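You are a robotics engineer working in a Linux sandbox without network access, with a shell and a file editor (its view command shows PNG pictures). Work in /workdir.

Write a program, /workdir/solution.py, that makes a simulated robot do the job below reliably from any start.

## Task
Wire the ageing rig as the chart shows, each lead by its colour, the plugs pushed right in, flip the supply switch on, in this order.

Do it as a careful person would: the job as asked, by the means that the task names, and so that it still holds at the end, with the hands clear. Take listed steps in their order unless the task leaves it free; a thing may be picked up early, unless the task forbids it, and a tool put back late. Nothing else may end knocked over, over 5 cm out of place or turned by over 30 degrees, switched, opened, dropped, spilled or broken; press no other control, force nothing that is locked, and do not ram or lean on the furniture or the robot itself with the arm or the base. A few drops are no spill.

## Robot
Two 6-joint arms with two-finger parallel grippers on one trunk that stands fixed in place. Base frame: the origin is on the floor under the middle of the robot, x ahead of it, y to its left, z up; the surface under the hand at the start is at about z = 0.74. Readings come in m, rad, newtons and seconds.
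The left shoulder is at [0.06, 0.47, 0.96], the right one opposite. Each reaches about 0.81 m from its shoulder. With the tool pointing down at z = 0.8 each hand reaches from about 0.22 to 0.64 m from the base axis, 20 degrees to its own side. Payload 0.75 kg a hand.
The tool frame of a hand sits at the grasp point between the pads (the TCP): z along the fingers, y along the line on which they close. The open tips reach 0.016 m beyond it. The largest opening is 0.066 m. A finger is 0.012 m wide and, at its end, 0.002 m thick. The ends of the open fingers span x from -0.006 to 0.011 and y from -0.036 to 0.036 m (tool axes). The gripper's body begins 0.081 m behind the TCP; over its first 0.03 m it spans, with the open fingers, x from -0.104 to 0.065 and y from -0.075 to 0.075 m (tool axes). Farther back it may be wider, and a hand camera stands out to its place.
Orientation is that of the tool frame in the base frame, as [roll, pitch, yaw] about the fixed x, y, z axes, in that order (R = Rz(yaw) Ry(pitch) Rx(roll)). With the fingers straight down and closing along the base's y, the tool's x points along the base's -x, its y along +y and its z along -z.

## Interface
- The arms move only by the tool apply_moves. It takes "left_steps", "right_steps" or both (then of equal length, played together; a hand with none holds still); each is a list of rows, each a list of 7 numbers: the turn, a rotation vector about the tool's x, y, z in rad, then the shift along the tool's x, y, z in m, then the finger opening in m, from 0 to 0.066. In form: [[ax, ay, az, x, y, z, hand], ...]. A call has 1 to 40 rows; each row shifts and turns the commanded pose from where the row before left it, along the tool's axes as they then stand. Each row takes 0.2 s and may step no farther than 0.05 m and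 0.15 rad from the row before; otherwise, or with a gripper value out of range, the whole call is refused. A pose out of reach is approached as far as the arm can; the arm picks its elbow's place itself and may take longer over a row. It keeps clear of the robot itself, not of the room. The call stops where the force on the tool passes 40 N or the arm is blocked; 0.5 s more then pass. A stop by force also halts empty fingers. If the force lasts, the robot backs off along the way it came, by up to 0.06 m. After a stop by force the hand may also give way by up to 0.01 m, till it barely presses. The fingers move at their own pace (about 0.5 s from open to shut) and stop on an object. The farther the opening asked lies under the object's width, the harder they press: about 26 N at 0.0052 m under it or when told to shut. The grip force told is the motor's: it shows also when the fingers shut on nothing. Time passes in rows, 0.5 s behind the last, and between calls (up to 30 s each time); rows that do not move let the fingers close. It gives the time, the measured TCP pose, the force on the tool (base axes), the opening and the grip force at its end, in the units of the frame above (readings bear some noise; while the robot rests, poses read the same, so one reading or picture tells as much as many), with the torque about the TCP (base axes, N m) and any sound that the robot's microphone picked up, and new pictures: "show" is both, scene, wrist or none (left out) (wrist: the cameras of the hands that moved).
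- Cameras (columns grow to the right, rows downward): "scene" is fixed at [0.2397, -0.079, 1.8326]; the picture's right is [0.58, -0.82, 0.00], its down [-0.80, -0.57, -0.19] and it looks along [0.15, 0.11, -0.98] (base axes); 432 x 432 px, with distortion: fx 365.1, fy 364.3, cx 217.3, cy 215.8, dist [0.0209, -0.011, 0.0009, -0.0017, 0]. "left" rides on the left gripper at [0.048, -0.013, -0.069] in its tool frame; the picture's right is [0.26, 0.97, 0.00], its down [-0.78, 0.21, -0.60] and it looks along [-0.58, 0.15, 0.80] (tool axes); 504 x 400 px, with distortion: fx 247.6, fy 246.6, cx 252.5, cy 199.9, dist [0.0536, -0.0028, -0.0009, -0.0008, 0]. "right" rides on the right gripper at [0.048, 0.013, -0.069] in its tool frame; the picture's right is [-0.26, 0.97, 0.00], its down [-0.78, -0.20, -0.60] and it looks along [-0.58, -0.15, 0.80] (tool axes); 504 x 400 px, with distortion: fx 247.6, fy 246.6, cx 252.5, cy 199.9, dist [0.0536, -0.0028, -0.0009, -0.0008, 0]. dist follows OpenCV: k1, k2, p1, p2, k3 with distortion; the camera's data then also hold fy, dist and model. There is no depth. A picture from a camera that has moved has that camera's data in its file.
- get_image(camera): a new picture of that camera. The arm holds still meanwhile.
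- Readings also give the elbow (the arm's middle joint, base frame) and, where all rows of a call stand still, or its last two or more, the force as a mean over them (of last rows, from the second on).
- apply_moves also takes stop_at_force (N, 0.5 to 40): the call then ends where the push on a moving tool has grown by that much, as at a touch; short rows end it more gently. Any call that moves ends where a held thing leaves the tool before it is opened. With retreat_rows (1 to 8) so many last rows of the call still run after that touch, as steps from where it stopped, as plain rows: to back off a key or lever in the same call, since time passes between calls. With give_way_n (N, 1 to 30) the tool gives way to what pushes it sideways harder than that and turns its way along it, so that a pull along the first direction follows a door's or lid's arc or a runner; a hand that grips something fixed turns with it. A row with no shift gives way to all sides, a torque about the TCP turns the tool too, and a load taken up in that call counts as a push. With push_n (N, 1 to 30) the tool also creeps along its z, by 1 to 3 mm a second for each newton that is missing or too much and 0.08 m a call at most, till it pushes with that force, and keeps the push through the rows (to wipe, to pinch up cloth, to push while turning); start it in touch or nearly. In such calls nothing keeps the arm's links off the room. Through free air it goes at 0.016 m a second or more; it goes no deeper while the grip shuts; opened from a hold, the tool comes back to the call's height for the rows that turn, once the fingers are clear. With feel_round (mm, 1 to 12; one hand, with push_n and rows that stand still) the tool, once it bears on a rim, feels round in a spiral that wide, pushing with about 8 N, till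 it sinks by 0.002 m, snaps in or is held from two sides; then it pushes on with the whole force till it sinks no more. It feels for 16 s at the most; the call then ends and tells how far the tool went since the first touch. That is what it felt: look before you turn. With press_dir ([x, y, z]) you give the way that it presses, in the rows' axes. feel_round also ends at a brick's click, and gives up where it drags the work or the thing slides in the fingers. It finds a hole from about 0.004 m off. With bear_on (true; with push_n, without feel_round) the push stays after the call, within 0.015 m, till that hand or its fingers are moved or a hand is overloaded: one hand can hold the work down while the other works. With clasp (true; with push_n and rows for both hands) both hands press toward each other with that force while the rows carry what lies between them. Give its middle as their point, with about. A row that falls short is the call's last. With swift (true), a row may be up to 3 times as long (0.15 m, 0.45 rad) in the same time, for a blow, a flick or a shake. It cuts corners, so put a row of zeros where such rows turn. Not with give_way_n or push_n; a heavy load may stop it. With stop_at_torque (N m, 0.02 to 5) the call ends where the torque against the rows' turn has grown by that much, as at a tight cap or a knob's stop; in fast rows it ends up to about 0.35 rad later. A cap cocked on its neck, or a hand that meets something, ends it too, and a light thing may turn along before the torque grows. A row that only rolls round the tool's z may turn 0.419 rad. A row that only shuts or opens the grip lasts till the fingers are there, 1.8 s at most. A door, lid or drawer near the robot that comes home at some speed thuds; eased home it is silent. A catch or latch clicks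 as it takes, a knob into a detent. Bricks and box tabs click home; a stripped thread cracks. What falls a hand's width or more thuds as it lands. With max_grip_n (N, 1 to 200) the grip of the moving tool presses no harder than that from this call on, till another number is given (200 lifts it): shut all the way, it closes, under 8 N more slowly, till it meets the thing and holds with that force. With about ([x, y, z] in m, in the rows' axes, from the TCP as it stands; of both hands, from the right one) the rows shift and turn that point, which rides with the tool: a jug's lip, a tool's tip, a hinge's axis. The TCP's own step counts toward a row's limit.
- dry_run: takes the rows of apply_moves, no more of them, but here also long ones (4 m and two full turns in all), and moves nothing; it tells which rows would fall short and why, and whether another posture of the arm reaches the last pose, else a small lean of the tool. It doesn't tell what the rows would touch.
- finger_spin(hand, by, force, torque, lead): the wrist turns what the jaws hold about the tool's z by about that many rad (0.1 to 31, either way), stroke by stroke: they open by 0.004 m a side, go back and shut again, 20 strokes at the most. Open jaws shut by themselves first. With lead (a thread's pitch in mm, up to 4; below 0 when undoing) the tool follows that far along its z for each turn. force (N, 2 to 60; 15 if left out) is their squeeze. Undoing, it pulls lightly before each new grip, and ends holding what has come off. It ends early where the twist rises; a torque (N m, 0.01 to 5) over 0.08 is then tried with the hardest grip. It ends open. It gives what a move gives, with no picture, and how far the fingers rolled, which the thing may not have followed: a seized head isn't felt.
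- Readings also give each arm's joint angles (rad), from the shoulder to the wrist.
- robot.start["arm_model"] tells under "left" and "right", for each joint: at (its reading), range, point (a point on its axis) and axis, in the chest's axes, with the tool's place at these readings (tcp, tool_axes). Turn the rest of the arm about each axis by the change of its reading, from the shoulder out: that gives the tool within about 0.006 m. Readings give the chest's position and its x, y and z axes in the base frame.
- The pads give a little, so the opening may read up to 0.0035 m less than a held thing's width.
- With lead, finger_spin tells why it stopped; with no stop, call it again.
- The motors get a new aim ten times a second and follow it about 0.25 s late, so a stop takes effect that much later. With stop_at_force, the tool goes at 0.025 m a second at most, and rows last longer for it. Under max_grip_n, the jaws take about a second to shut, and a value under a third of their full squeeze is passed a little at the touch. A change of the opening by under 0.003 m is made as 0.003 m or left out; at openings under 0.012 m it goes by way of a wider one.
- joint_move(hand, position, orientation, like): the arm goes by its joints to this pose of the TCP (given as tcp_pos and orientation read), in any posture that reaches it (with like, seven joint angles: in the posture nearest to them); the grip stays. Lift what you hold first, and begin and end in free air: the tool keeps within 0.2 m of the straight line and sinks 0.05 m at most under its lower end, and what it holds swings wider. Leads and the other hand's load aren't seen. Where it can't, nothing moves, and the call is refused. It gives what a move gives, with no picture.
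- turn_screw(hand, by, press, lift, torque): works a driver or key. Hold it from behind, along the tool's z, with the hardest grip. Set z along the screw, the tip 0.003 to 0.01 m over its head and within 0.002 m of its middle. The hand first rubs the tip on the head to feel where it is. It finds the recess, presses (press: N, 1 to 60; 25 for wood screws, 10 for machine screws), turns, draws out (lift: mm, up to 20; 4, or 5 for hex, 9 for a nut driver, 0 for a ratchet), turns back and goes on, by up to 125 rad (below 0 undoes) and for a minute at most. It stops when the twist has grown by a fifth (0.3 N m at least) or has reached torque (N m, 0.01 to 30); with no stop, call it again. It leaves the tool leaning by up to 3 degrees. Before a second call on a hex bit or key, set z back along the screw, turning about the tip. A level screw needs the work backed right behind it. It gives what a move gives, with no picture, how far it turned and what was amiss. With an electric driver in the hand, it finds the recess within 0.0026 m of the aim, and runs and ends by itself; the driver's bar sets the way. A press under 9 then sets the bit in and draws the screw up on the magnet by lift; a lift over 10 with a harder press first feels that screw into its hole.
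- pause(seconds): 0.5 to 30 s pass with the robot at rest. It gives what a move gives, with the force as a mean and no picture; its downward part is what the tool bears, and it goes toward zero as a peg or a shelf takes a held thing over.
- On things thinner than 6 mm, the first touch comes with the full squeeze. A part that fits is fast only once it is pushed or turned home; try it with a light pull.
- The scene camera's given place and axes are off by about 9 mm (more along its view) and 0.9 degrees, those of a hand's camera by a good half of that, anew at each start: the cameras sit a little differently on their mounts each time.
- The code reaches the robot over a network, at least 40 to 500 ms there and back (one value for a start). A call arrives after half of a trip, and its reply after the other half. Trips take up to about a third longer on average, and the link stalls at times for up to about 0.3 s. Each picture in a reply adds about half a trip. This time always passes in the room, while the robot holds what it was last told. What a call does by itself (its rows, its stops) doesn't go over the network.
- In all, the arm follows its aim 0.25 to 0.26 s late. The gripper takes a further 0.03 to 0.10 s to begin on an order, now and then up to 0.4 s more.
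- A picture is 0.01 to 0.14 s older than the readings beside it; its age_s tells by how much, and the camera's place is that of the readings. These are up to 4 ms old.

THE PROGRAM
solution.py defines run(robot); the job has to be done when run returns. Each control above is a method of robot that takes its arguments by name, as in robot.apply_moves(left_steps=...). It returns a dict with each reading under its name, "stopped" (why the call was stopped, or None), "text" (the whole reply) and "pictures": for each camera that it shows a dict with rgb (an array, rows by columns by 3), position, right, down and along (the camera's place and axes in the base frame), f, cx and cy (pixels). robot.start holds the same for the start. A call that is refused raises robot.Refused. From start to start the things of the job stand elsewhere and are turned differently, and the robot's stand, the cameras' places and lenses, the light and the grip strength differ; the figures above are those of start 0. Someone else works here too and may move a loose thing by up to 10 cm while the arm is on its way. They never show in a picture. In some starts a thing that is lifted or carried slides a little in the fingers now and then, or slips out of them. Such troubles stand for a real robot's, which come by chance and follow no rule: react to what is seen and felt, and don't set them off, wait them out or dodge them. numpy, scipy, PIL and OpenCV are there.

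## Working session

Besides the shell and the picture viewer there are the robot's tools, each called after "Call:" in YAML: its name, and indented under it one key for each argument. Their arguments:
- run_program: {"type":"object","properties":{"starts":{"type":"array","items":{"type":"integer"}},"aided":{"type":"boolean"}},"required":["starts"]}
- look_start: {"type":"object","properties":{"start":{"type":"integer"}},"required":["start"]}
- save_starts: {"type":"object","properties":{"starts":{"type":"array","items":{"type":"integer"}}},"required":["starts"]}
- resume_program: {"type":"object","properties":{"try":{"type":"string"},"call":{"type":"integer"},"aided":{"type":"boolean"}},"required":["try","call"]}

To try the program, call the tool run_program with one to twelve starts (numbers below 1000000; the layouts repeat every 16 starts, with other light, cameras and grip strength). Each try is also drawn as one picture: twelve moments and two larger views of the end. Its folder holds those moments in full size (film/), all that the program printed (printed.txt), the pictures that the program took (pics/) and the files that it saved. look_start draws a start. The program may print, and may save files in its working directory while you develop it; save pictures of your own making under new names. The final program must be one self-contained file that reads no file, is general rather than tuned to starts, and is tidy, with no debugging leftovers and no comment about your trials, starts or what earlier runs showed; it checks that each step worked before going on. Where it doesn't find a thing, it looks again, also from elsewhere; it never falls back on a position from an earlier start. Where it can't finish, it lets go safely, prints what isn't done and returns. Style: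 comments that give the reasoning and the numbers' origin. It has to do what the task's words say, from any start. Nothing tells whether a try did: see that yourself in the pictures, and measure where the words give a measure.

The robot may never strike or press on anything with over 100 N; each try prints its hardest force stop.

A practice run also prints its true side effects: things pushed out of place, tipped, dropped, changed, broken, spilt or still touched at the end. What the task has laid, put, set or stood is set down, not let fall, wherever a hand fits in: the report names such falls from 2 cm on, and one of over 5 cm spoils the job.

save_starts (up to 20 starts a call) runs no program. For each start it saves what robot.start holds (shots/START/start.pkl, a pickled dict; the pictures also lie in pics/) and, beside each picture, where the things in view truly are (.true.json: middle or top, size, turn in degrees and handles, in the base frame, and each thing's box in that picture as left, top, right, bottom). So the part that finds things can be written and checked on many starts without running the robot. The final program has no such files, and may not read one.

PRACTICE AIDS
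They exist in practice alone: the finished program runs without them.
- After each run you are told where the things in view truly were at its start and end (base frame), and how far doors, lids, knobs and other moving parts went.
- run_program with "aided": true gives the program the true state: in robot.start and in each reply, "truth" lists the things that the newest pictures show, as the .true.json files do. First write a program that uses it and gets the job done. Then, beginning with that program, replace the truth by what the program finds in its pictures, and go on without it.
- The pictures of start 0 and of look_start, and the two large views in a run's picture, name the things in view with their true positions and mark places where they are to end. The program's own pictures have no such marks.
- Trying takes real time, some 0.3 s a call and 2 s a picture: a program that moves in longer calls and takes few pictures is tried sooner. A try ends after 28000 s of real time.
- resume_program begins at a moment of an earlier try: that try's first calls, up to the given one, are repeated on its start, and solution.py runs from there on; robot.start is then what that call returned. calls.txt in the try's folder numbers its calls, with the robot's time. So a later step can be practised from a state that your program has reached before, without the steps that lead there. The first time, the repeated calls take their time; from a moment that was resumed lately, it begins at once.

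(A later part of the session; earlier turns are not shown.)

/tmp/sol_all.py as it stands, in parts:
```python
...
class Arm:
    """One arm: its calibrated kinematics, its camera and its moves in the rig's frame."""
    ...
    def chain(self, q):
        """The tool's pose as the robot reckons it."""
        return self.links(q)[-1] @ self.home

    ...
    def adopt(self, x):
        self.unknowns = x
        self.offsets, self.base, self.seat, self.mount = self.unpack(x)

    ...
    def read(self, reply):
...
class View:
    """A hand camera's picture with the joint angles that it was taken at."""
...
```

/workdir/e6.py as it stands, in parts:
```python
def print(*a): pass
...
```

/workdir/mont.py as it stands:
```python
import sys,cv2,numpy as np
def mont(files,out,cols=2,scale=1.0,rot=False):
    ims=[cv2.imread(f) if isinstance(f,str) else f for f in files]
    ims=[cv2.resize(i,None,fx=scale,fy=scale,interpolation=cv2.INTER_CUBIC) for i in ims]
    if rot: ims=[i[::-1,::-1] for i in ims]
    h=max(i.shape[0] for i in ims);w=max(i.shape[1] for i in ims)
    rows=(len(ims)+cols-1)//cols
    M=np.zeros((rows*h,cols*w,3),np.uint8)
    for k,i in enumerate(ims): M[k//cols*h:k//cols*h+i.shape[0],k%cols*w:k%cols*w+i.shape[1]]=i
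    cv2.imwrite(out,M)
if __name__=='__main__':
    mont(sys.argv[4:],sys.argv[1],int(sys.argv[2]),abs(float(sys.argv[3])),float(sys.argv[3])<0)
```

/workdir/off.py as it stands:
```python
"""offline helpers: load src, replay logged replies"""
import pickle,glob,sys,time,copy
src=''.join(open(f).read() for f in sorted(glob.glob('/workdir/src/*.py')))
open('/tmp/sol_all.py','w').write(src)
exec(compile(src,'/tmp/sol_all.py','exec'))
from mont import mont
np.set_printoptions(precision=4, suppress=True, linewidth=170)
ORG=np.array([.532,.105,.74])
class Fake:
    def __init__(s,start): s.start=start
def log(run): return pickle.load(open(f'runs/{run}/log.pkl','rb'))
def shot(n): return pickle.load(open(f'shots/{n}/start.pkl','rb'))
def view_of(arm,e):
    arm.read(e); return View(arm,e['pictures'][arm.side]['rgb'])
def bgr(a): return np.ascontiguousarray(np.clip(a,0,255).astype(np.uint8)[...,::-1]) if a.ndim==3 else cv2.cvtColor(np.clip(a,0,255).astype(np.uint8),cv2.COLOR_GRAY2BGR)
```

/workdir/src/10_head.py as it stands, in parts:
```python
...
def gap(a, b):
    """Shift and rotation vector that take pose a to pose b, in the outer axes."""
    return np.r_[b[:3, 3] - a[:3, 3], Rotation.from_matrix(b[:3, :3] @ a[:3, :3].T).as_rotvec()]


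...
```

```bash
cd /workdir && p(){ awk -v a=$2 -v b=$3 '$1>=a && $1<=b' runs/008_start$1/out.txt | sed -E 's/([0-9]\.[0-9])[0-9]{3}( |\])/\1\2/g; s/ +/ /g' | cut -c1-150; echo; }; p 1 29 50; p 1 72 96; p 2 108 125; p 3 92 108; p 5 110 119
```

```text
29 left 24 0.1118625879295692 [-0. -0.1 -0.1 0.4 -0.4 0.6 -0.1 0.1 -0.1 -0.5 0. 0.1 0.7 0. -0.6 0. 0. -0. -0.1 0.9 -0.8 -0.2 -0.1 -0.3]
29 right 28 0.13223547775707964 [ 0.1 0.6 -0.2 -0.1 -0.3 0.7 -0.2 -0. 1.5 0.3 -0. -0. 0.2 -0.2 -0.6 0.1 0.1 0.1 0.7 0.3 -0.7 -0. 0.1 -0.1]
29 pick green [-0.128 -0.402 0.006] 6.0 22 -10
31 pre [ 0.8 1.5 28.7 2.3 -2.1 2.4]
32 down 12 [-0.1 -0.1 11.4 -2.7 -1.6 -4.6] [0.2 1.1 3.1]
33 down 3 [-0.2 0.3 4.9 -3.0 -3.0 8.9] [-6.7 -3.6 9.8]
34 shut [ 0.6 1.1 4.4 -1.6 -4.6 3.335 ] [-1.4 -0.3 2.8] 0.0115
35 lift 0.0 (array([-0.127, -0.405, 0.037]), 6.0, 90)
36 front [-53. 1. -5.] 0.0 90 [ -8.8 -10.5 1.1]
37 front [-41. -2. -4.] 0.0 90 [-10.3 -9.5 3.2]
38 app [-27. 0. -1.] 0.0 90 [-27.3 -0.1 -1.4 4.9 -1. -4.2] [-10.1 -11.6 2.5]
39 app [-19. 0. 1.] 0.0 90 [-19.7 0.6 1.1 2.6 4.5 -1.2] [-9.5 -9.4 2.4]
40 near [-13. 0. 0.] 0.0 90 [-12.9 -0.2 -0.3 -2.9 -0.9 8.5] [-11.3 -11.6 3.1]
41 near [-10. 0. -1.] 0.0 90 [-10.5 -0.1 -1.1 -2.1 2.1 -1.2] [-9.4 -9.9 2.9]
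42 F 0.5 [-10. 0. -1.] 0.0 91 [-9.6 0.3 -0.6 -0.3 2.2 -0.5] [-12.5 -13.1 1.6]
43 F 1.5 [-9. 0. -1.] 0.0 91 [-9.4 0.1 -0.7 0.5 4.2 -2.1] [-9.1 -7. 2.6]
44 F 4 [-8. 0. 0.] 0.0 91 [-8.4 0.3 -0.6 -2.2 2.1 -1.2] [-13.9 -9.7 1.6]
45 F 8 [-7. 0. -1.] 0.0 91 [-7.2 0.4 -0.7 -5. 1.9 2.7] [-19.4 -12.3 1.8]
46 F 12 [-6. 0. 0.] 0.0 91 [-6.4 0.1 -0.6 -5. -0.1 4.7] [-19.4 -9.9 -0.9]
47 F 16 [-5. 0. 0.] 0.0 90 [-5. -0. -0.2 -3.8 -4.1 6. ] [-18.3 -1.7 -1.5]
48 !! 115.1 None ['heard: snap']
48 F 20 [-1. 0. 1.] 0.0 86 [-0.2 0. 1.1 -1.8 -9.1 8.7] [-21.3 -4.3 0. ]
48 RESULT green 4 right 0 [ 0. -0.1 -0.2] True 20
49 relaxed [-1. 0. 1.] -1.0 86 [ -0.3 0. 1.3 2. -10.8 1.3] [-8.8 -8.7 3.5]

72 relaxed [-0. 0. 0.] 1.0 90 [ -0.3 -0.3 -0. 2.3 -13.5 2.2] [0.8 0.7 0.8]
74 left [-0. 0. 0.] 1.0 90 [-23.9 -3.2 56.6 3.1 -14.2 2.3] [10.1 4.3 -5.3]
74 pick red [-0.134 -0.358 0.007] 0.0 22 0
76 pre [ 0.3 -1.5 27.2 -3.1 6.695 -6.2]
77 down 12 [ 0.0 0.8 12.7 0.8 -5.1 6.2] [1.3 0.8 2.9]
78 down 3 [ 1.377 0.1 3.567 2.6 -0.3 -1.9] [-4.8 -3.1 5.1]
79 down 1 [ 1.3 -0.1 2.2 1.8 -2.1 -2.3] [ 0.9 -0.3 7.9]
80 shut [ 0.7 0.4 2.353 0.772 0.6 -2.7] [-0.7 -3.1 2. ] 0.0115
81 lift 0.0 (array([-0.135, -0.359, 0.037]), 0.0, 89)
82 front [-56. 2. -3.] 0.0 89 [-8.6 -5.7 2.6]
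83 front [-43. 0. -1.] 0.0 90 [-7.8 -5.2 2.3]
84 app [-28. 0. 0.] 0.0 90 [-28.4 0.6 -0.9 0.9 -0.1 1.7] [-9.1 -4.4 2.3]
85 app [-19. -1. 1.] 0.0 90 [-19.6 -0.3 0.2 0.6 -0.5 1.6] [-9.3 -5.2 1.5]
86 near [-12. -2. 0.] 0.0 90 [-11.8 -1.1 -0.1 0.3 1.2 0.4] [-9. -4.7 2.4]
87 near [-10. 0. 0.] 0.0 89 [-10.2 0.3 -0.1 0.2 1.1 0.3] [-8.8 -6.1 3.2]
88 F 0.5 [-10. 0. 0.] 0.0 89 [-10.2 0.7 -0.2 0.1 3.1 -3.7] [-10.2 -3.6 2.8]
89 F 1.5 [-9. 0. 0.] 0.0 89 [-9.4 0.8 -0.2 -0. 5. -1.7] [-10.2 -5.5 2. ]
90 F 4 [-9. 0. 0.] 0.0 89 [-9.1 0.8 -0.2 -1.8 3. 1.6] [-12.1 -5.2 0.6]
91 F 8 [-8. 0. 0.] 0.0 89 [-8.1 0.9 -0.4 -2.7 2.9 1.2] [-13.8 -2.6 1.2]
92 F 12 [-7. 0. 1.] 1.0 89 [-6.8 0.7 -0.2 -4.5 0.8 6.4] [-14. -2.7 0.4]
93 F 16 [-5. 0. 1.] 0.0 87 [-4.6 0.6 0.4 -1.7 -1.1 2.5] [-26.2 -5.9 0.3]
94 F 20 [-3. 0. 1.] 0.0 86 [-2.7 0.8 0.7 -1.6 -3.1 2.5] [-27. -3.7 0.9]
95 !! 204.1 None ['heard: snap']
95 wiggle [-0. 0. 1.] 0.0 87 [ 0.1 0.9 0.3 2. -3.1 3.9] [-21. -3.6 2.8]
95 RESULT red B right 0 [ 0. -0.7 0.5] True -16
96 relaxed [-0. 0. 1.] -1.0 87 [-0. 0.7 0.3 2.9 -2.1 0.3] [-9. -4.4 4.3]

109 pre [ 4.407 -2.6 29.3 -3.0 -4.0 -4.7]
110 down 12 [-0.0 0.5 11.557 -0.787 -0.3 -0.8] [-2.4 -3.5 3.2]
111 down 3 [-0.0 1.1 3.226 1.1 -0.0 4.4] [-1.2 -0.7 4.8]
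112 down 1 [-0.6 0.2 0.8 -0.5 1.8 1.7] [-8.3 -9. 5.1]
113 down -1 [-0.5 0.3 0.886 1.2 -0.7 -4.4] [-10.9 -11.5 6.7]
114 shut [ 0.3 0.5 1.2 1.1 -2.7 -4.4] [-6.4 -5.2 2.7] 0.0116
115 lift 0.0 (array([-0.047, -0.175, 0.031]), -4.0, 90)
116 !! 200.3 None ['heard: pop']
116 front [-51. 7. 7.] 0.0 90 [ -8.8 -11.5 4.3]
117 front [-40. 6. 0.] 0.0 90 [ -9.7 -13.2 3.9]
118 app [-36. 5. -2.] 1.0 90 [-36.1 5.9 -1.2 0.7 3.8 16.2] [-12.2 -11.9 3.4]
119 app [-35. 9. -4.] 1.0 89 [-34.8 9.9 -3.1 -8.2 14.4 30.9] [-16.4 -14.1 2.4]
120 near [-34. 15. -4.] 2.0 89 [-34.2 14.8 -3.5 -5.4 9.4 33.8] [-16.8 -6.4 1.6]
121 near [-26. 11. -2.] 0.0 89 [-24.9 11. -1.5 4.8 16.9 17.6] [-20.1 -8.8 2.6]
122 F 0.5 [-16. -5. -11.] 1.0 91 [-15.7 -4.1 -9.6 -14.2 -12.3 10.9] [ 5.1 20.1 -9. ]
123 F 1.5 [-12. -3. -2.] 1.0 91 [-11.3 -2.2 -1.5 -11.3 -11. 10. ] [-22.5 -9.8 0.6]
124 !! 214.8 stopped in row 3 (right hand): the arm was blocked (hand on something outside); the commanded pose is now the measured one ['stops so far
124 F 4 [-8. -1. 0.] 1.0 90 [ -8.6 0.8 1. -3.3 -13.8 8.9] [ 0.7 -0.3 0.4]
124 RESULT red 1 right 30 [ 0. -1. -0.9] False 4
125 relaxed [-8. -1. 0.] 1.0 90 [ -8.6 0.8 1. -5. -12.3 10.1] [ 0.5 0.5 -0.1]

92 down -1 [ 1.1 -0.8 0.721 -2.3 -0.2 -4.8] [-6.7 -7.1 9.1]
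93 shut [ 0.6 -0.1 0.7 -0.6 -0.2 0.834 ] [2.2 2.6 3.5] 0.0116
94 lift 0.0 (array([-0.054, -0.14 , 0.033]), 5.0, 90)
95 front [-57. 6. 3.] 1.0 91 [ 0.3 -0.1 2.9]
96 front [-39. 4. 4.] 0.0 91 [-11. -12.1 3. ]
97 app [-28. 2. 0.] 0.0 91 [-28.4 2. -0.7 3.7 1.5 5.3] [ -9.6 -10.6 2.8]
98 app [-20. -1. 2.] -1.0 91 [-20. -0.5 0.6 -1.8 0.3 1.2] [-11.8 -13.7 3.2]
99 near [-13. 1. 2.] -1.0 91 [-13.2 0.6 0.4 2.3 -1.9 1.2] [-7.8 -7.6 3.6]
100 near [-10. 0. 0.] -1.0 90 [-10.4 0.3 -1.3 2.4 -1. -0.9] [-12.3 -13.1 3. ]
101 F 0.5 [-10. 0. 0.] -1.0 90 [-10.4 0.2 -1.2 3.1 2.8 -1.1] [-12.7 -11.5 2.4]
102 F 1.5 [-10. 0. 0.] -1.0 90 [-10.3 0.2 -1.2 -0.2 1.5 2.9] [-11.4 -10.1 1.6]
103 F 4 [-9. 0. 0.] -1.0 90 [-9.5 0.2 -1.1 -0.5 4.6 0.5] [-9.8 -7.3 2.2]
104 F 8 [-8. 0. 0.] -1.0 90 [-8.9 0.2 -1. -2.1 1.8 2.2] [-15.9 -9.9 1.3]
105 F 12 [-8. 0. 0.] -1.0 90 [-8.5 0.6 -0.8 -2. -2.2 2.6] [-13.3 -1.4 -0.5]
106 F 16 [-5. 0. 1.] 0.0 88 [ -6. 0.1 -0.3 1.2 -10.1 2.2] [-7.7 10.5 -3.1]
107 !! 206.1 stopped in row 3 (right hand): the arm was blocked; the commanded pose is now the measured one ['stops so far: 1', 'stopped in row 3 (rig
107 F 20 [-5. -1. 1.] 0.0 87 [-5.1 -0.8 0.4 1.3 -4.1 1.6] [-1.3 -2.9 1.3]
107 RESULT red 1 right 30 [ 0. -0.1 1. ] False 20
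108 relaxed [-5. -1. 1.] 0.0 87 [-5.1 -0.8 0.4 1.3 -4.1 1.6] [-0.6 -0.9 1.3]

110 !! 206.8 stopped in row 9 (right hand): the force on the tool passed its limit at 40 N (the readings are from after the stop); the commanded pose 
111 front [ -6. -140. -11.] 40.0 135 [0.9 0.1 1. ]
112 !! 210.1 stopped in row 5 (right hand): the force on the tool passed its limit at 40 N (the readings are from after the stop); the commanded pose 
113 app [ -7. -139. -14.] 33.0 133 [ -4.6 -137.5 -12.4 -250.9 163.4 529. ] [3.2 3.1 1.2]
114 !! 213.3 stopped in row 5 (right hand): the force on the tool passed its limit at 40 N (the readings are from after the stop); the commanded pose 
115 app [ -8. -138. -16.] 28.0 133 [ -5.9 -136.2 -14.3 -252.3 168.8 451.8] [0.6 0.8 1.6]
116 !! 216.9 stopped in row 8 (right hand): the force on the tool passed its limit at 40 N (the readings are from after the stop); the commanded pose 
116 near [ -8. -137. -17.] 26.0 134 [ -6.5 -135.2 -15. -263.5 171.2 404.7] [3.5 3.5 5.2]
117 !! 219.2 stopped in row 7 (right hand): the force on the tool passed its limit at 40 N (the readings are from after the stop); the commanded pose 
117 near [ -9. -136. -17.] 23.0 135 [ -7.3 -134.3 -15.9 -266.9 174. 359.8] [0.6 1.2 4.2]
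118 !! 220.4 stopped in row 3 (right hand): the force on the tool passed its limit at 43 N (the readings are from after the stop); the commanded pose 
118 F 0.5 [ -13. -120. -19.] 19.0 133 [ -11.6 -118.2 -17.1 -237.5 168. 286.2] [ 7.4 11.3 -1.4]
118 RESULT red 1 right 30 [ 0. 0.2 -1.1] False 0.5
119 relaxed [ -13. -122. -19.] 19.0 133 [ -11.9 -120.2 -17. -239. 170.7 283.3] [ 8.7 11.5 -1.8]
```

```bash
cd /workdir && cat >> off.py <<'E'
def log2(run):
    L=log(run)
    return L
def rgb_of(e,cam=None):
    r=e['pictures'][cam or e['side']]['rgb']
    return r if r.ndim==3 else cv2.imdecode(r,1)
def arms_of(L):
    st=dict(L[0]);return {s:Arm(Fake(st),s) for s in ('left','right')}
def view_at(L,A,i,cal=None):
    e=L[i];a=A[e['side']];c=L[i if cal is None else cal]['cal'][a.side]
    a.origin=c[0];a.adopt(c[1]);a.read(e);return View(a,rgb_of(e))
def sheet(L,I,out='v/a.png',cols=4,scale=.8):
    ims=[]
    for i in I:
        if L[i]['side'] in L[i]['pictures']:
            im=bgr(rgb_of(L[i])[::-1,::-1]);cv2.putText(im,f"{i} {L[i]['tag']}",(5,25),0,.7,(0,255,255),2);ims.append(im)
    mont(ims,out,cols,scale)
E
python3 -c "
from off import *
L=log('008_start2');sheet(L,range(104,150),scale=.7,cols=5)"
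```

```text
(no output)
```

View /workdir/v/a.png

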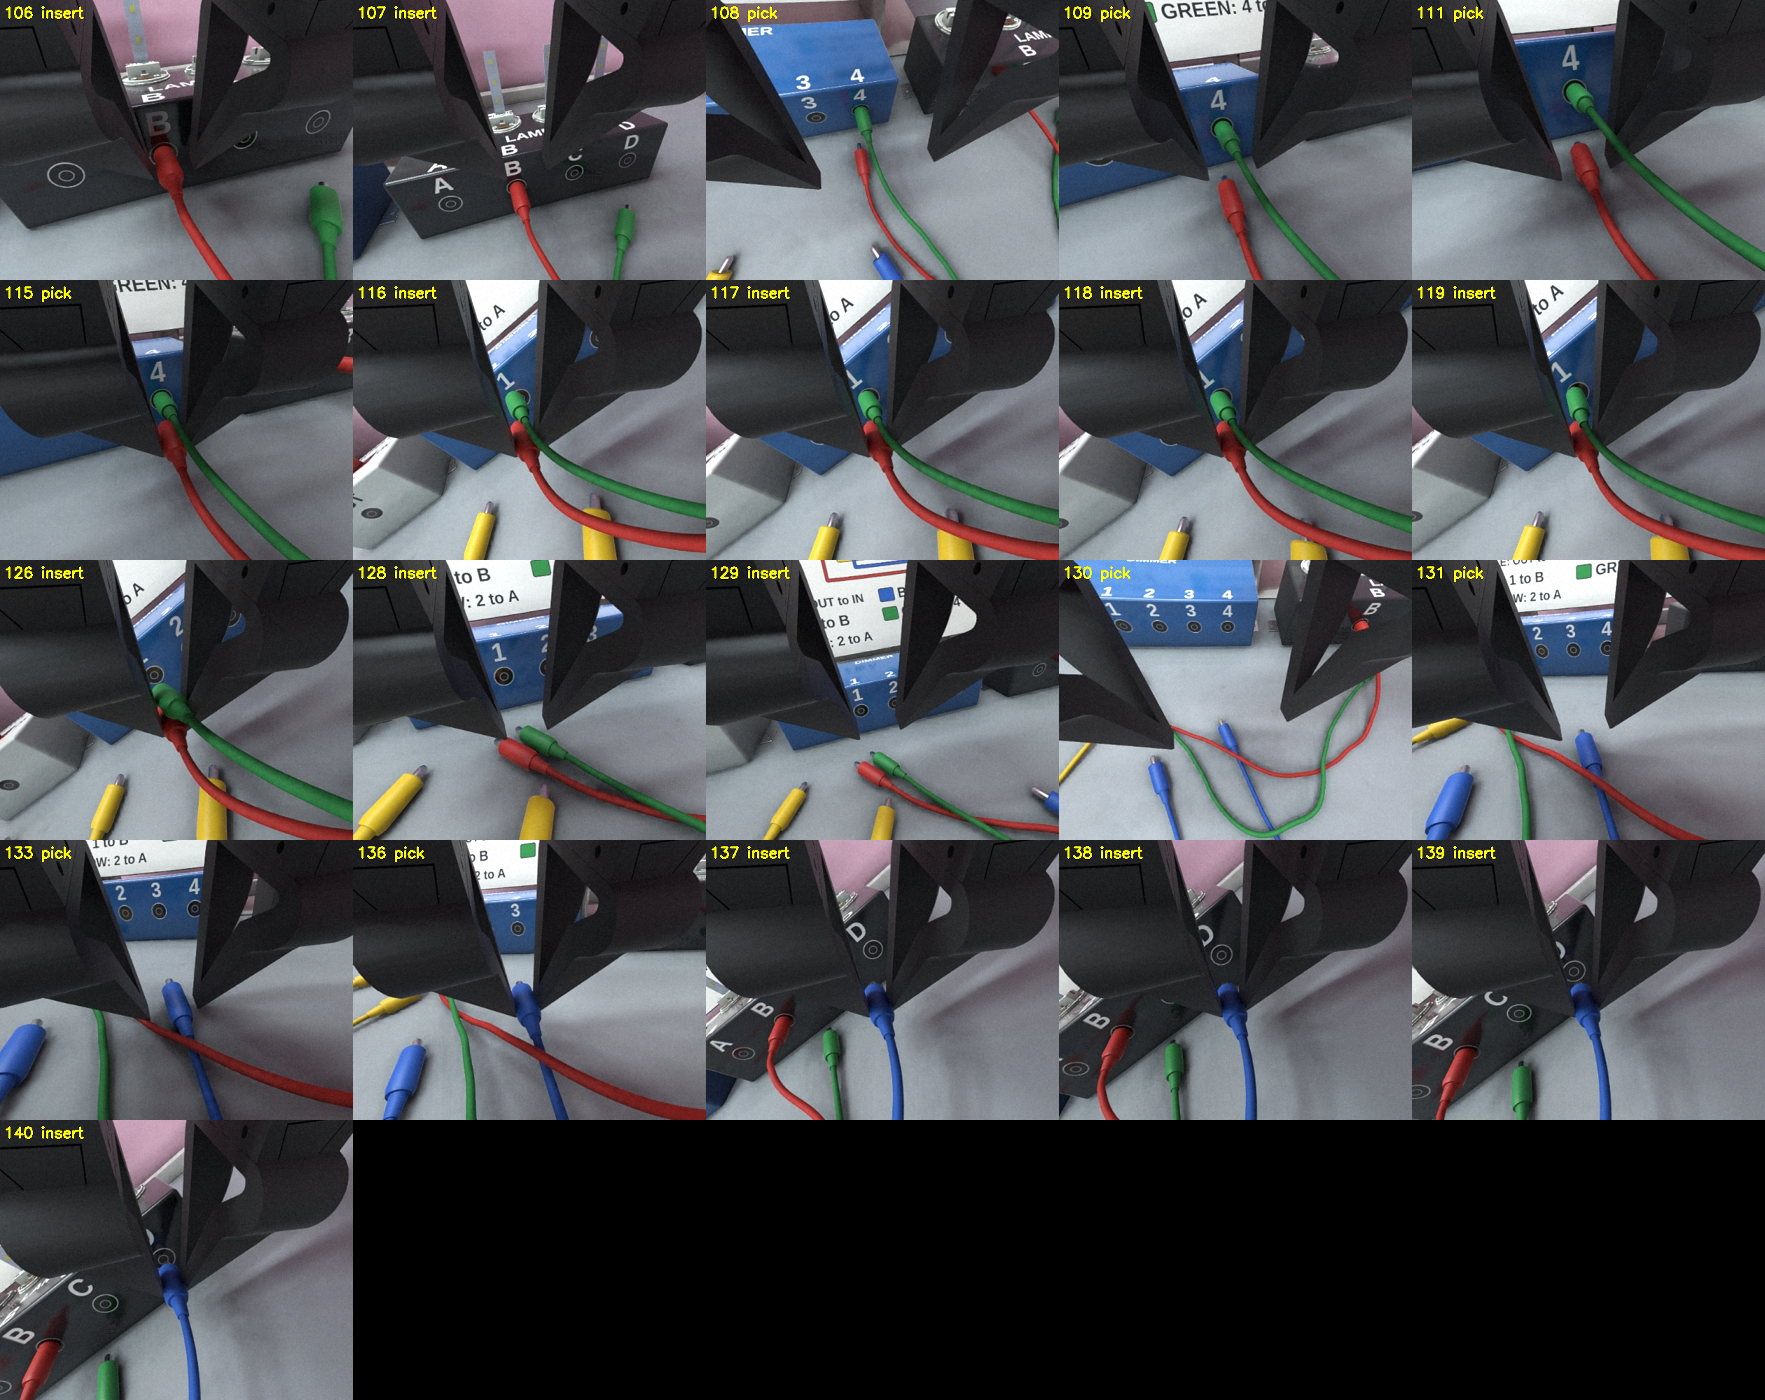

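View /workdir/runs/008_start6/film.png

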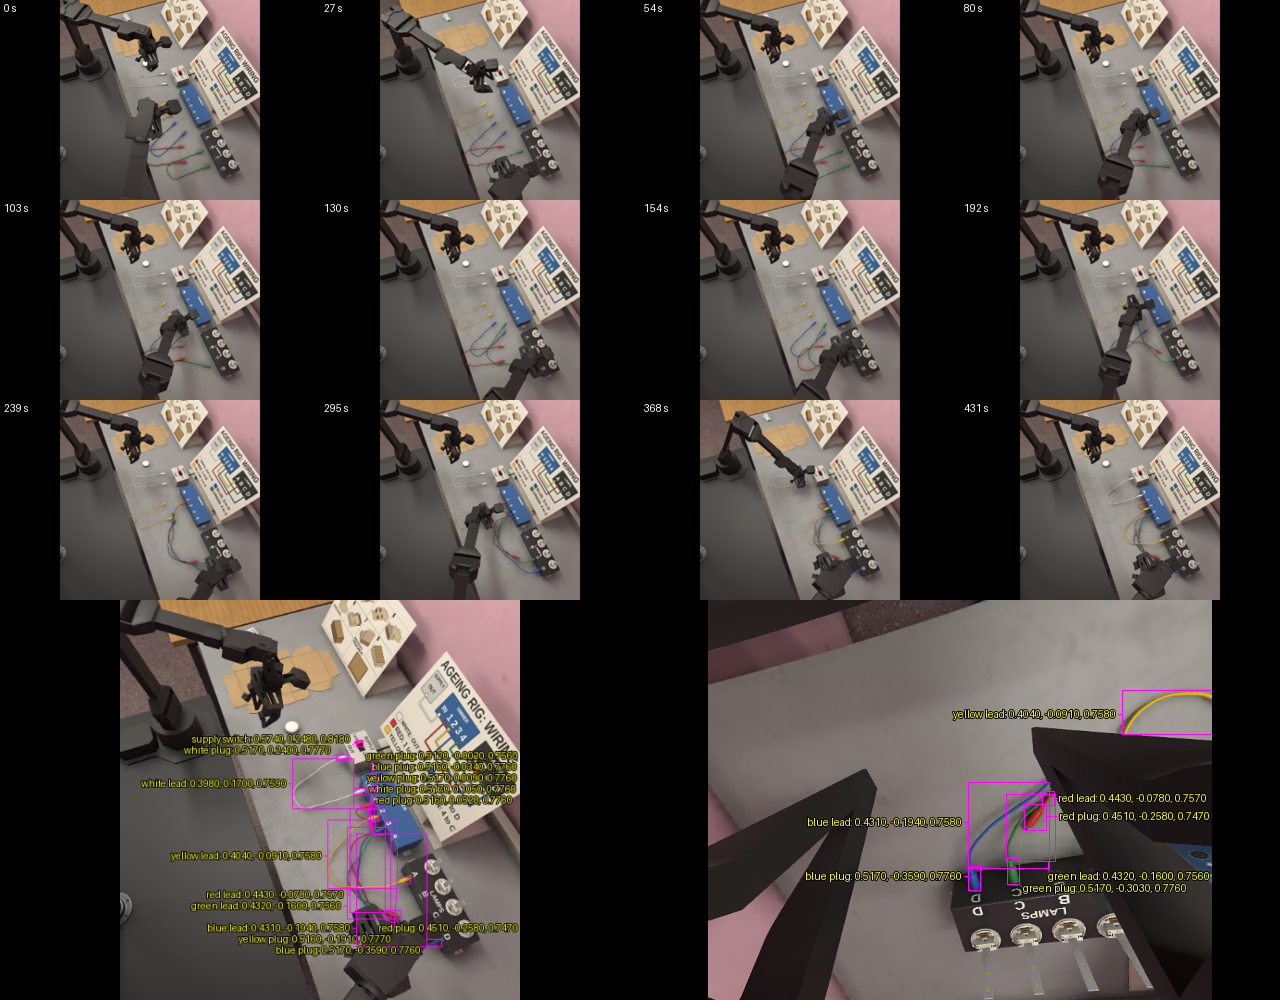

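```bash
cd /workdir && cat > t3.py <<'E'
from off import *
import re
for n in (1,2,3,5,6,8):
    L=log(f'008_start{n}');A=arms_of(L);txt=open(f'runs/008_start{n}/out.txt').read().split('\n')
    row=[]
    for l in txt:
        m=re.match(r'(\d+) (F [\d.]+|wiggle|near) \[ *(-?\d+)\. +(-?\d+)\. +(-?\d+)\.\] (\S+) (\d+) \[ *(\S+)',l)
        if m:
            i=int(m[1]);e=L[i];a=A[e['side']];a.read(e);lag=e['cal'][a.side][2]
            row.append(f"{float(m[8]):.1f}/{int(m[7])-90}")
            last=norm(gap(a.chain(a.q),a.chain(a.q+L[i+1]['cal'][a.side][2]))[:3])
            F=norm(a.force)
        if 'RESULT' in l: print(n,l.split('RESULT')[1][:46],'|',' '.join(row[1:]),'lag %.0f F %.0f'%(last*1e3,F));row=[]
print([l for l in L[0]['text'].split('\n')][:3])
L=log('008_start3');print(L[107]['text'][:330])
E
python3 t3.py | sed -E 's/ +/ /g'
```

```text
1 green 4 right 0 [ 0. -0.1 -0.2] True 20 | -10.5/0 -9.6/1 -9.4/1 -8.4/1 -7.2/1 -6.4/1 -5.0/0 -0.2/-4 lag 70 F 22
1 green C right 0 [ 0. -0.2 -0.1] True 20 | -9.8/-1 -9.3/-1 -8.3/-1 -7.4/-1 -6.4/-1 -5.0/-1 -4.1/-1 -0.3/0 lag 30 F 23
1 red B right 0 [ 0. -0.7 0.5] True -16 | -10.2/-1 -10.2/-1 -9.4/-1 -9.1/-1 -8.1/-1 -6.8/-1 -4.6/-3 -2.7/-4 0.1/-3 lag 30 F 21
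1 blue D right 0 [ 0. 0.1 -1. ] True 16 | -10.2/0 -9.7/0 -8.9/0 -6.6/1 -5.6/1 -4.7/1 -0.7/0 lag 20 F 22
1 yellow A right 0 [ 0. -0.3 -0.9] True 20 | -10.3/1 -9.2/1 -8.5/1 -8.1/1 -7.3/1 -6.1/1 -4.4/1 -0.7/-1 lag 45 F 21
1 white IN left 0 [ 0. -1.5 -0.6] True 20 | -9.8/1 -8.9/2 -8.0/2 -7.0/2 -5.8/2 -5.0/2 -4.3/2 -0.2/1 lag 63 F 22
1 white OUT left 0 [0. 1.6 0.5] True 20 | -9.3/0 -8.9/-1 -8.3/-1 -7.4/-1 -6.0/-1 -5.2/-1 -4.4/-1 -0.5/-3 lag 38 F 23
2 green 4 right 0 [ 0. -0.7 0.9] True -16 | -9.9/0 -9.8/-1 -9.4/-1 -8.1/-1 -7.5/-1 -5.9/-1 -4.5/-1 -2.1/-4 0.3/-4 lag 58 F 20
2 green C right 30 [ 0. 0.1 -0. ] False -18 | -9.4/0 -9.3/0 -8.9/0 -8.8/0 -8.5/0 -8.4/0 -8.1/0 -7.9/0 -7.8/1 -7.2/0 lag 33 F 23
2 red B right 0 [ 0. -1.6 0.8] True -16 | -10.3/0 -10.2/0 -10.1/0 -9.7/0 -8.6/0 -7.4/0 -5.5/-1 -2.6/-3 -0.5/-3 lag 30 F 22
2 red 1 right 30 [ 0. -1. -0.9] False 4 | -24.9/-1 -15.7/1 -11.3/1 -8.6/0 lag 0 F 1
2 blue D right 30 [0. 0.2 0.2] True 20 | -9.6/2 -8.8/0 -8.5/0 -7.5/0 -5.9/1 -4.5/0 -4.2/0 -0.4/-1 lag 27 F 21
2 yellow 2 left -20 [ 0. -0.3 -0. ] True 16 | -10.3/1 -10.2/0 -10.0/0 -7.6/0 -5.8/0 -4.7/0 -0.6/0 lag 69 F 18
2 white IN left 0 [ 0. -0.8 -0.2] True 20 | -9.8/0 -8.8/0 -8.2/0 -7.4/0 -6.0/0 -5.1/0 -4.1/0 -0.3/-1 lag 64 F 24
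2 white OUT left 0 [0. 0.4 0.6] True 20 | -8.7/-2 -8.3/-2 -8.2/-2 -7.5/-2 -6.2/-1 -5.2/-1 -4.1/-1 -0.4/-1 lag 38 F 23
3 green 4 right 0 [ 0. -0.5 -0.6] True -16 | -10.3/1 -9.4/1 -9.0/1 -8.7/1 -7.5/1 -6.4/1 -5.2/1 -2.3/-2 -0.1/-2 lag 58 F 27
3 green C right 0 [ 0. -0.7 1.1] True -16 | -9.5/0 -10.0/-2 -9.9/-2 -8.4/-2 -7.6/-2 -6.2/-2 -5.0/-2 -2.4/-2 -0.8/-2 lag 26 F 19
3 red 1 right 30 [ 0. -0.1 1. ] False 20 | -10.4/0 -10.4/0 -10.3/0 -9.5/0 -8.9/0 -8.5/0 -6.0/-2 -5.1/-3 lag 0 F 3
3 blue D right 0 [ 0. -0.7 0.4] True 16 | -10.7/0 -9.4/0 -8.4/0 -7.6/0 -5.8/0 -4.8/0 -1.3/-3 lag 21 F 20
3 yellow 2 left -20 [ 0. -0.8 -0.5] True 20 | -10.2/2 -10.0/2 -10.0/2 -8.8/2 -6.0/2 -5.1/2 -4.7/2 -0.3/-1 lag 84 F 28
3 white IN left 0 [0. 0.6 0.5] True 20 | -10.2/0 -10.1/0 -9.7/0 -8.9/0 -8.1/0 -7.4/0 -5.2/0 -0.7/-2 lag 63 F 26
5 green 4 right 0 [ 0. -0.1 0.9] True 20 | -10.0/0 -9.3/1 -9.0/1 -7.6/1 -6.2/1 -5.7/1 -4.1/1 -0.4/-1 lag 72 F 29
5 green C right 0 [0. 0. 0.7] True 20 | -10.1/0 -9.8/0 -9.3/0 -7.9/0 -7.0/0 -6.0/0 -4.7/0 -0.2/-3 lag 29 F 22
5 red B right 0 [ 0. 1. -0.9] True 16 | -10.3/0 -9.2/2 -8.9/2 -8.2/2 -7.0/3 -5.2/3 -1.6/3 lag 28 F 19
5 red 1 right 30 [ 0. 0.2 -1.1] False 0.5 | -7.3/45 -11.6/43 lag 0 F 14
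5 blue D right 30 [ 0. -1.4 -1.4] False -18 | -26.5/-7 -26.3/-5 -26.5/-5 -26.3/-5 -26.2/-5 -25.7/-5 -25.8/-6 -24.8/-6 -24.1/-6 -6.6/-14 lag 15 F 16
5 yellow A right 0 [ 0. -0.3 1.3] True 20 | -10.0/0 -9.7/-1 -8.6/-1 -7.4/-1 -6.1/-1 -5.2/-1 -4.5/-1 -0.8/-3 lag 46 F 30
5 white IN left 0 [0. 3.1 0.6] True -16 | -9.5/0 -9.3/0 -9.6/-1 -8.9/-1 -8.3/-1 -7.6/-1 -5.7/-1 -4.7/-1 -1.3/-1 lag 53 F 16
6 green 4 right 0 [0. 1.6 2.4] False -18 | -9.4/0 -9.4/0 -9.6/0 -9.5/0 -9.4/0 -8.9/0 -5.9/-4 -4.8/-5 -4.5/-5 -4.3/-5 lag 0 F 10
6 green C right 0 [ 0. 0.3 -0.1] True 16 | -9.7/0 -8.7/0 -8.2/0 -7.4/0 -6.1/0 -4.6/0 -0.9/0 lag 24 F 25
6 red B right 0 [0. 0.4 2.7] False -18 | -9.6/-1 -9.4/-1 -9.2/-1 -9.0/-1 -8.3/-3 -7.7/-3 -6.0/-5 -5.6/-6 -5.3/-7 -5.0/-7 lag 36 F 22
6 red 1 right 30 [ 0. -0.5 0.5] True 20 | -10.3/-1 -9.3/-1 -8.9/-1 -8.0/-1 -7.0/-1 -5.5/-1 -4.5/-1 -0.9/-2 lag 0 F 20
6 blue D right 0 [ 0. 0.3 -0.7] True 20 | -9.0/0 -8.7/0 -8.2/0 -7.6/0 -6.0/0 -5.2/0 -4.6/0 -0.7/-2 lag 25 F 23
6 blue 3 right 10 [ 0. -0.1 1.1] True -16 | -10.1/0 -9.8/0 -9.7/0 -8.8/0 -7.6/0 -6.2/-2 -4.8/-2 -3.0/-3 -0.8/-3 lag 65 F 17
6 yellow A right 0 [ 0. -1.7 0.1] True 20 | -11.0/0 -10.1/1 -8.7/1 -7.2/1 -5.7/1 -5.1/1 -4.5/1 -0.3/-3 lag 46 F 23
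6 yellow 2 left -20 [ 0. 0.2 -0.6] True 20 | -10.1/1 -9.9/0 -8.9/0 -7.9/1 -6.2/1 -5.4/1 -4.5/1 -0.5/0 lag 84 F 24
6 white IN left 0 [0. 0.1 0.5] True 20 | -10.3/0 -10.0/0 -9.3/0 -8.1/0 -7.3/0 -5.9/0 -4.7/0 -0.4/-2 lag 63 F 26
6 white OUT left 0 [0. 0.4 1.1] True 20 | -9.3/0 -8.8/-2 -8.7/-2 -7.0/-2 -6.8/-2 -5.2/-2 -3.4/-2 -0.4/-3 lag 38 F 25
8 green 4 right 0 [ 0. -0.3 -0.4] True 20 | -9.6/0 -9.2/0 -9.1/0 -7.2/0 -6.3/0 -5.4/0 -4.4/0 -0.5/-1 lag 70 F 28
8 green C right 0 [ 0. 1.7 -0.7] True 16 | -9.3/2 -8.4/2 -8.0/3 -7.1/3 -5.5/3 -4.4/3 -0.5/3 lag 24 F 19
8 red B right 0 [0. 0.5 2.2] True -18 | -9.4/-1 -8.9/0 -8.7/-3 -7.3/-3 -6.0/-3 -4.9/-3 -4.6/-3 -2.9/-4 -2.3/-4 -0.1/-5 lag 35 F 29
8 blue D right 0 [ 0. 1.1 -0.9] True 16 | -10.0/2 -9.1/2 -8.5/2 -7.3/2 -5.7/2 -4.7/2 -0.7/2 lag 20 F 20
8 yellow 2 left -20 [ 0. -0.2 -1.6] True 16 | -9.3/-1 -9.0/-1 -8.8/-1 -8.7/-2 -8.4/-1 -4.7/2 -0.1/3 lag 67 F 26
8 white IN left 0 [ 0. -0.6 -0.6] True 16 | -10.3/1 -9.6/1 -8.9/1 -7.5/1 -5.6/1 -4.4/1 -0.7/2 lag 50 F 29
8 white OUT left 0 [ 0. -0.1 0.3] True 20 | -10.5/-1 -9.3/-2 -8.7/-2 -7.1/-2 -5.8/-2 -5.4/-2 -4.1/-2 -0.5/-3 lag 36 F 21
['clock: 0.0', 'left_tcp_pos: [0.3149, 0.1618, 1.1071]', 'left_orientation: [3.129, -0.009, 3.138]']
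clock: 206.1
left_tcp_pos: [0.2993, 0.326, 0.982]
left_orientation: [-3.131, -0.217, -3.063]
left_ft_force: [-0.2, -1.3, 0.6]
left_ft_torque: [0.02, -0.02, 0.0]
left_gripper_width: 0.0661
left_gripper_force: 0.2
left_joint angles: [0.457, -0.106, 0.0, 1.974, 0.12, 1.457, 0.511]
left_elbow: [0.085, 0.458, 1.265]
right_tcp_pos: [0
```

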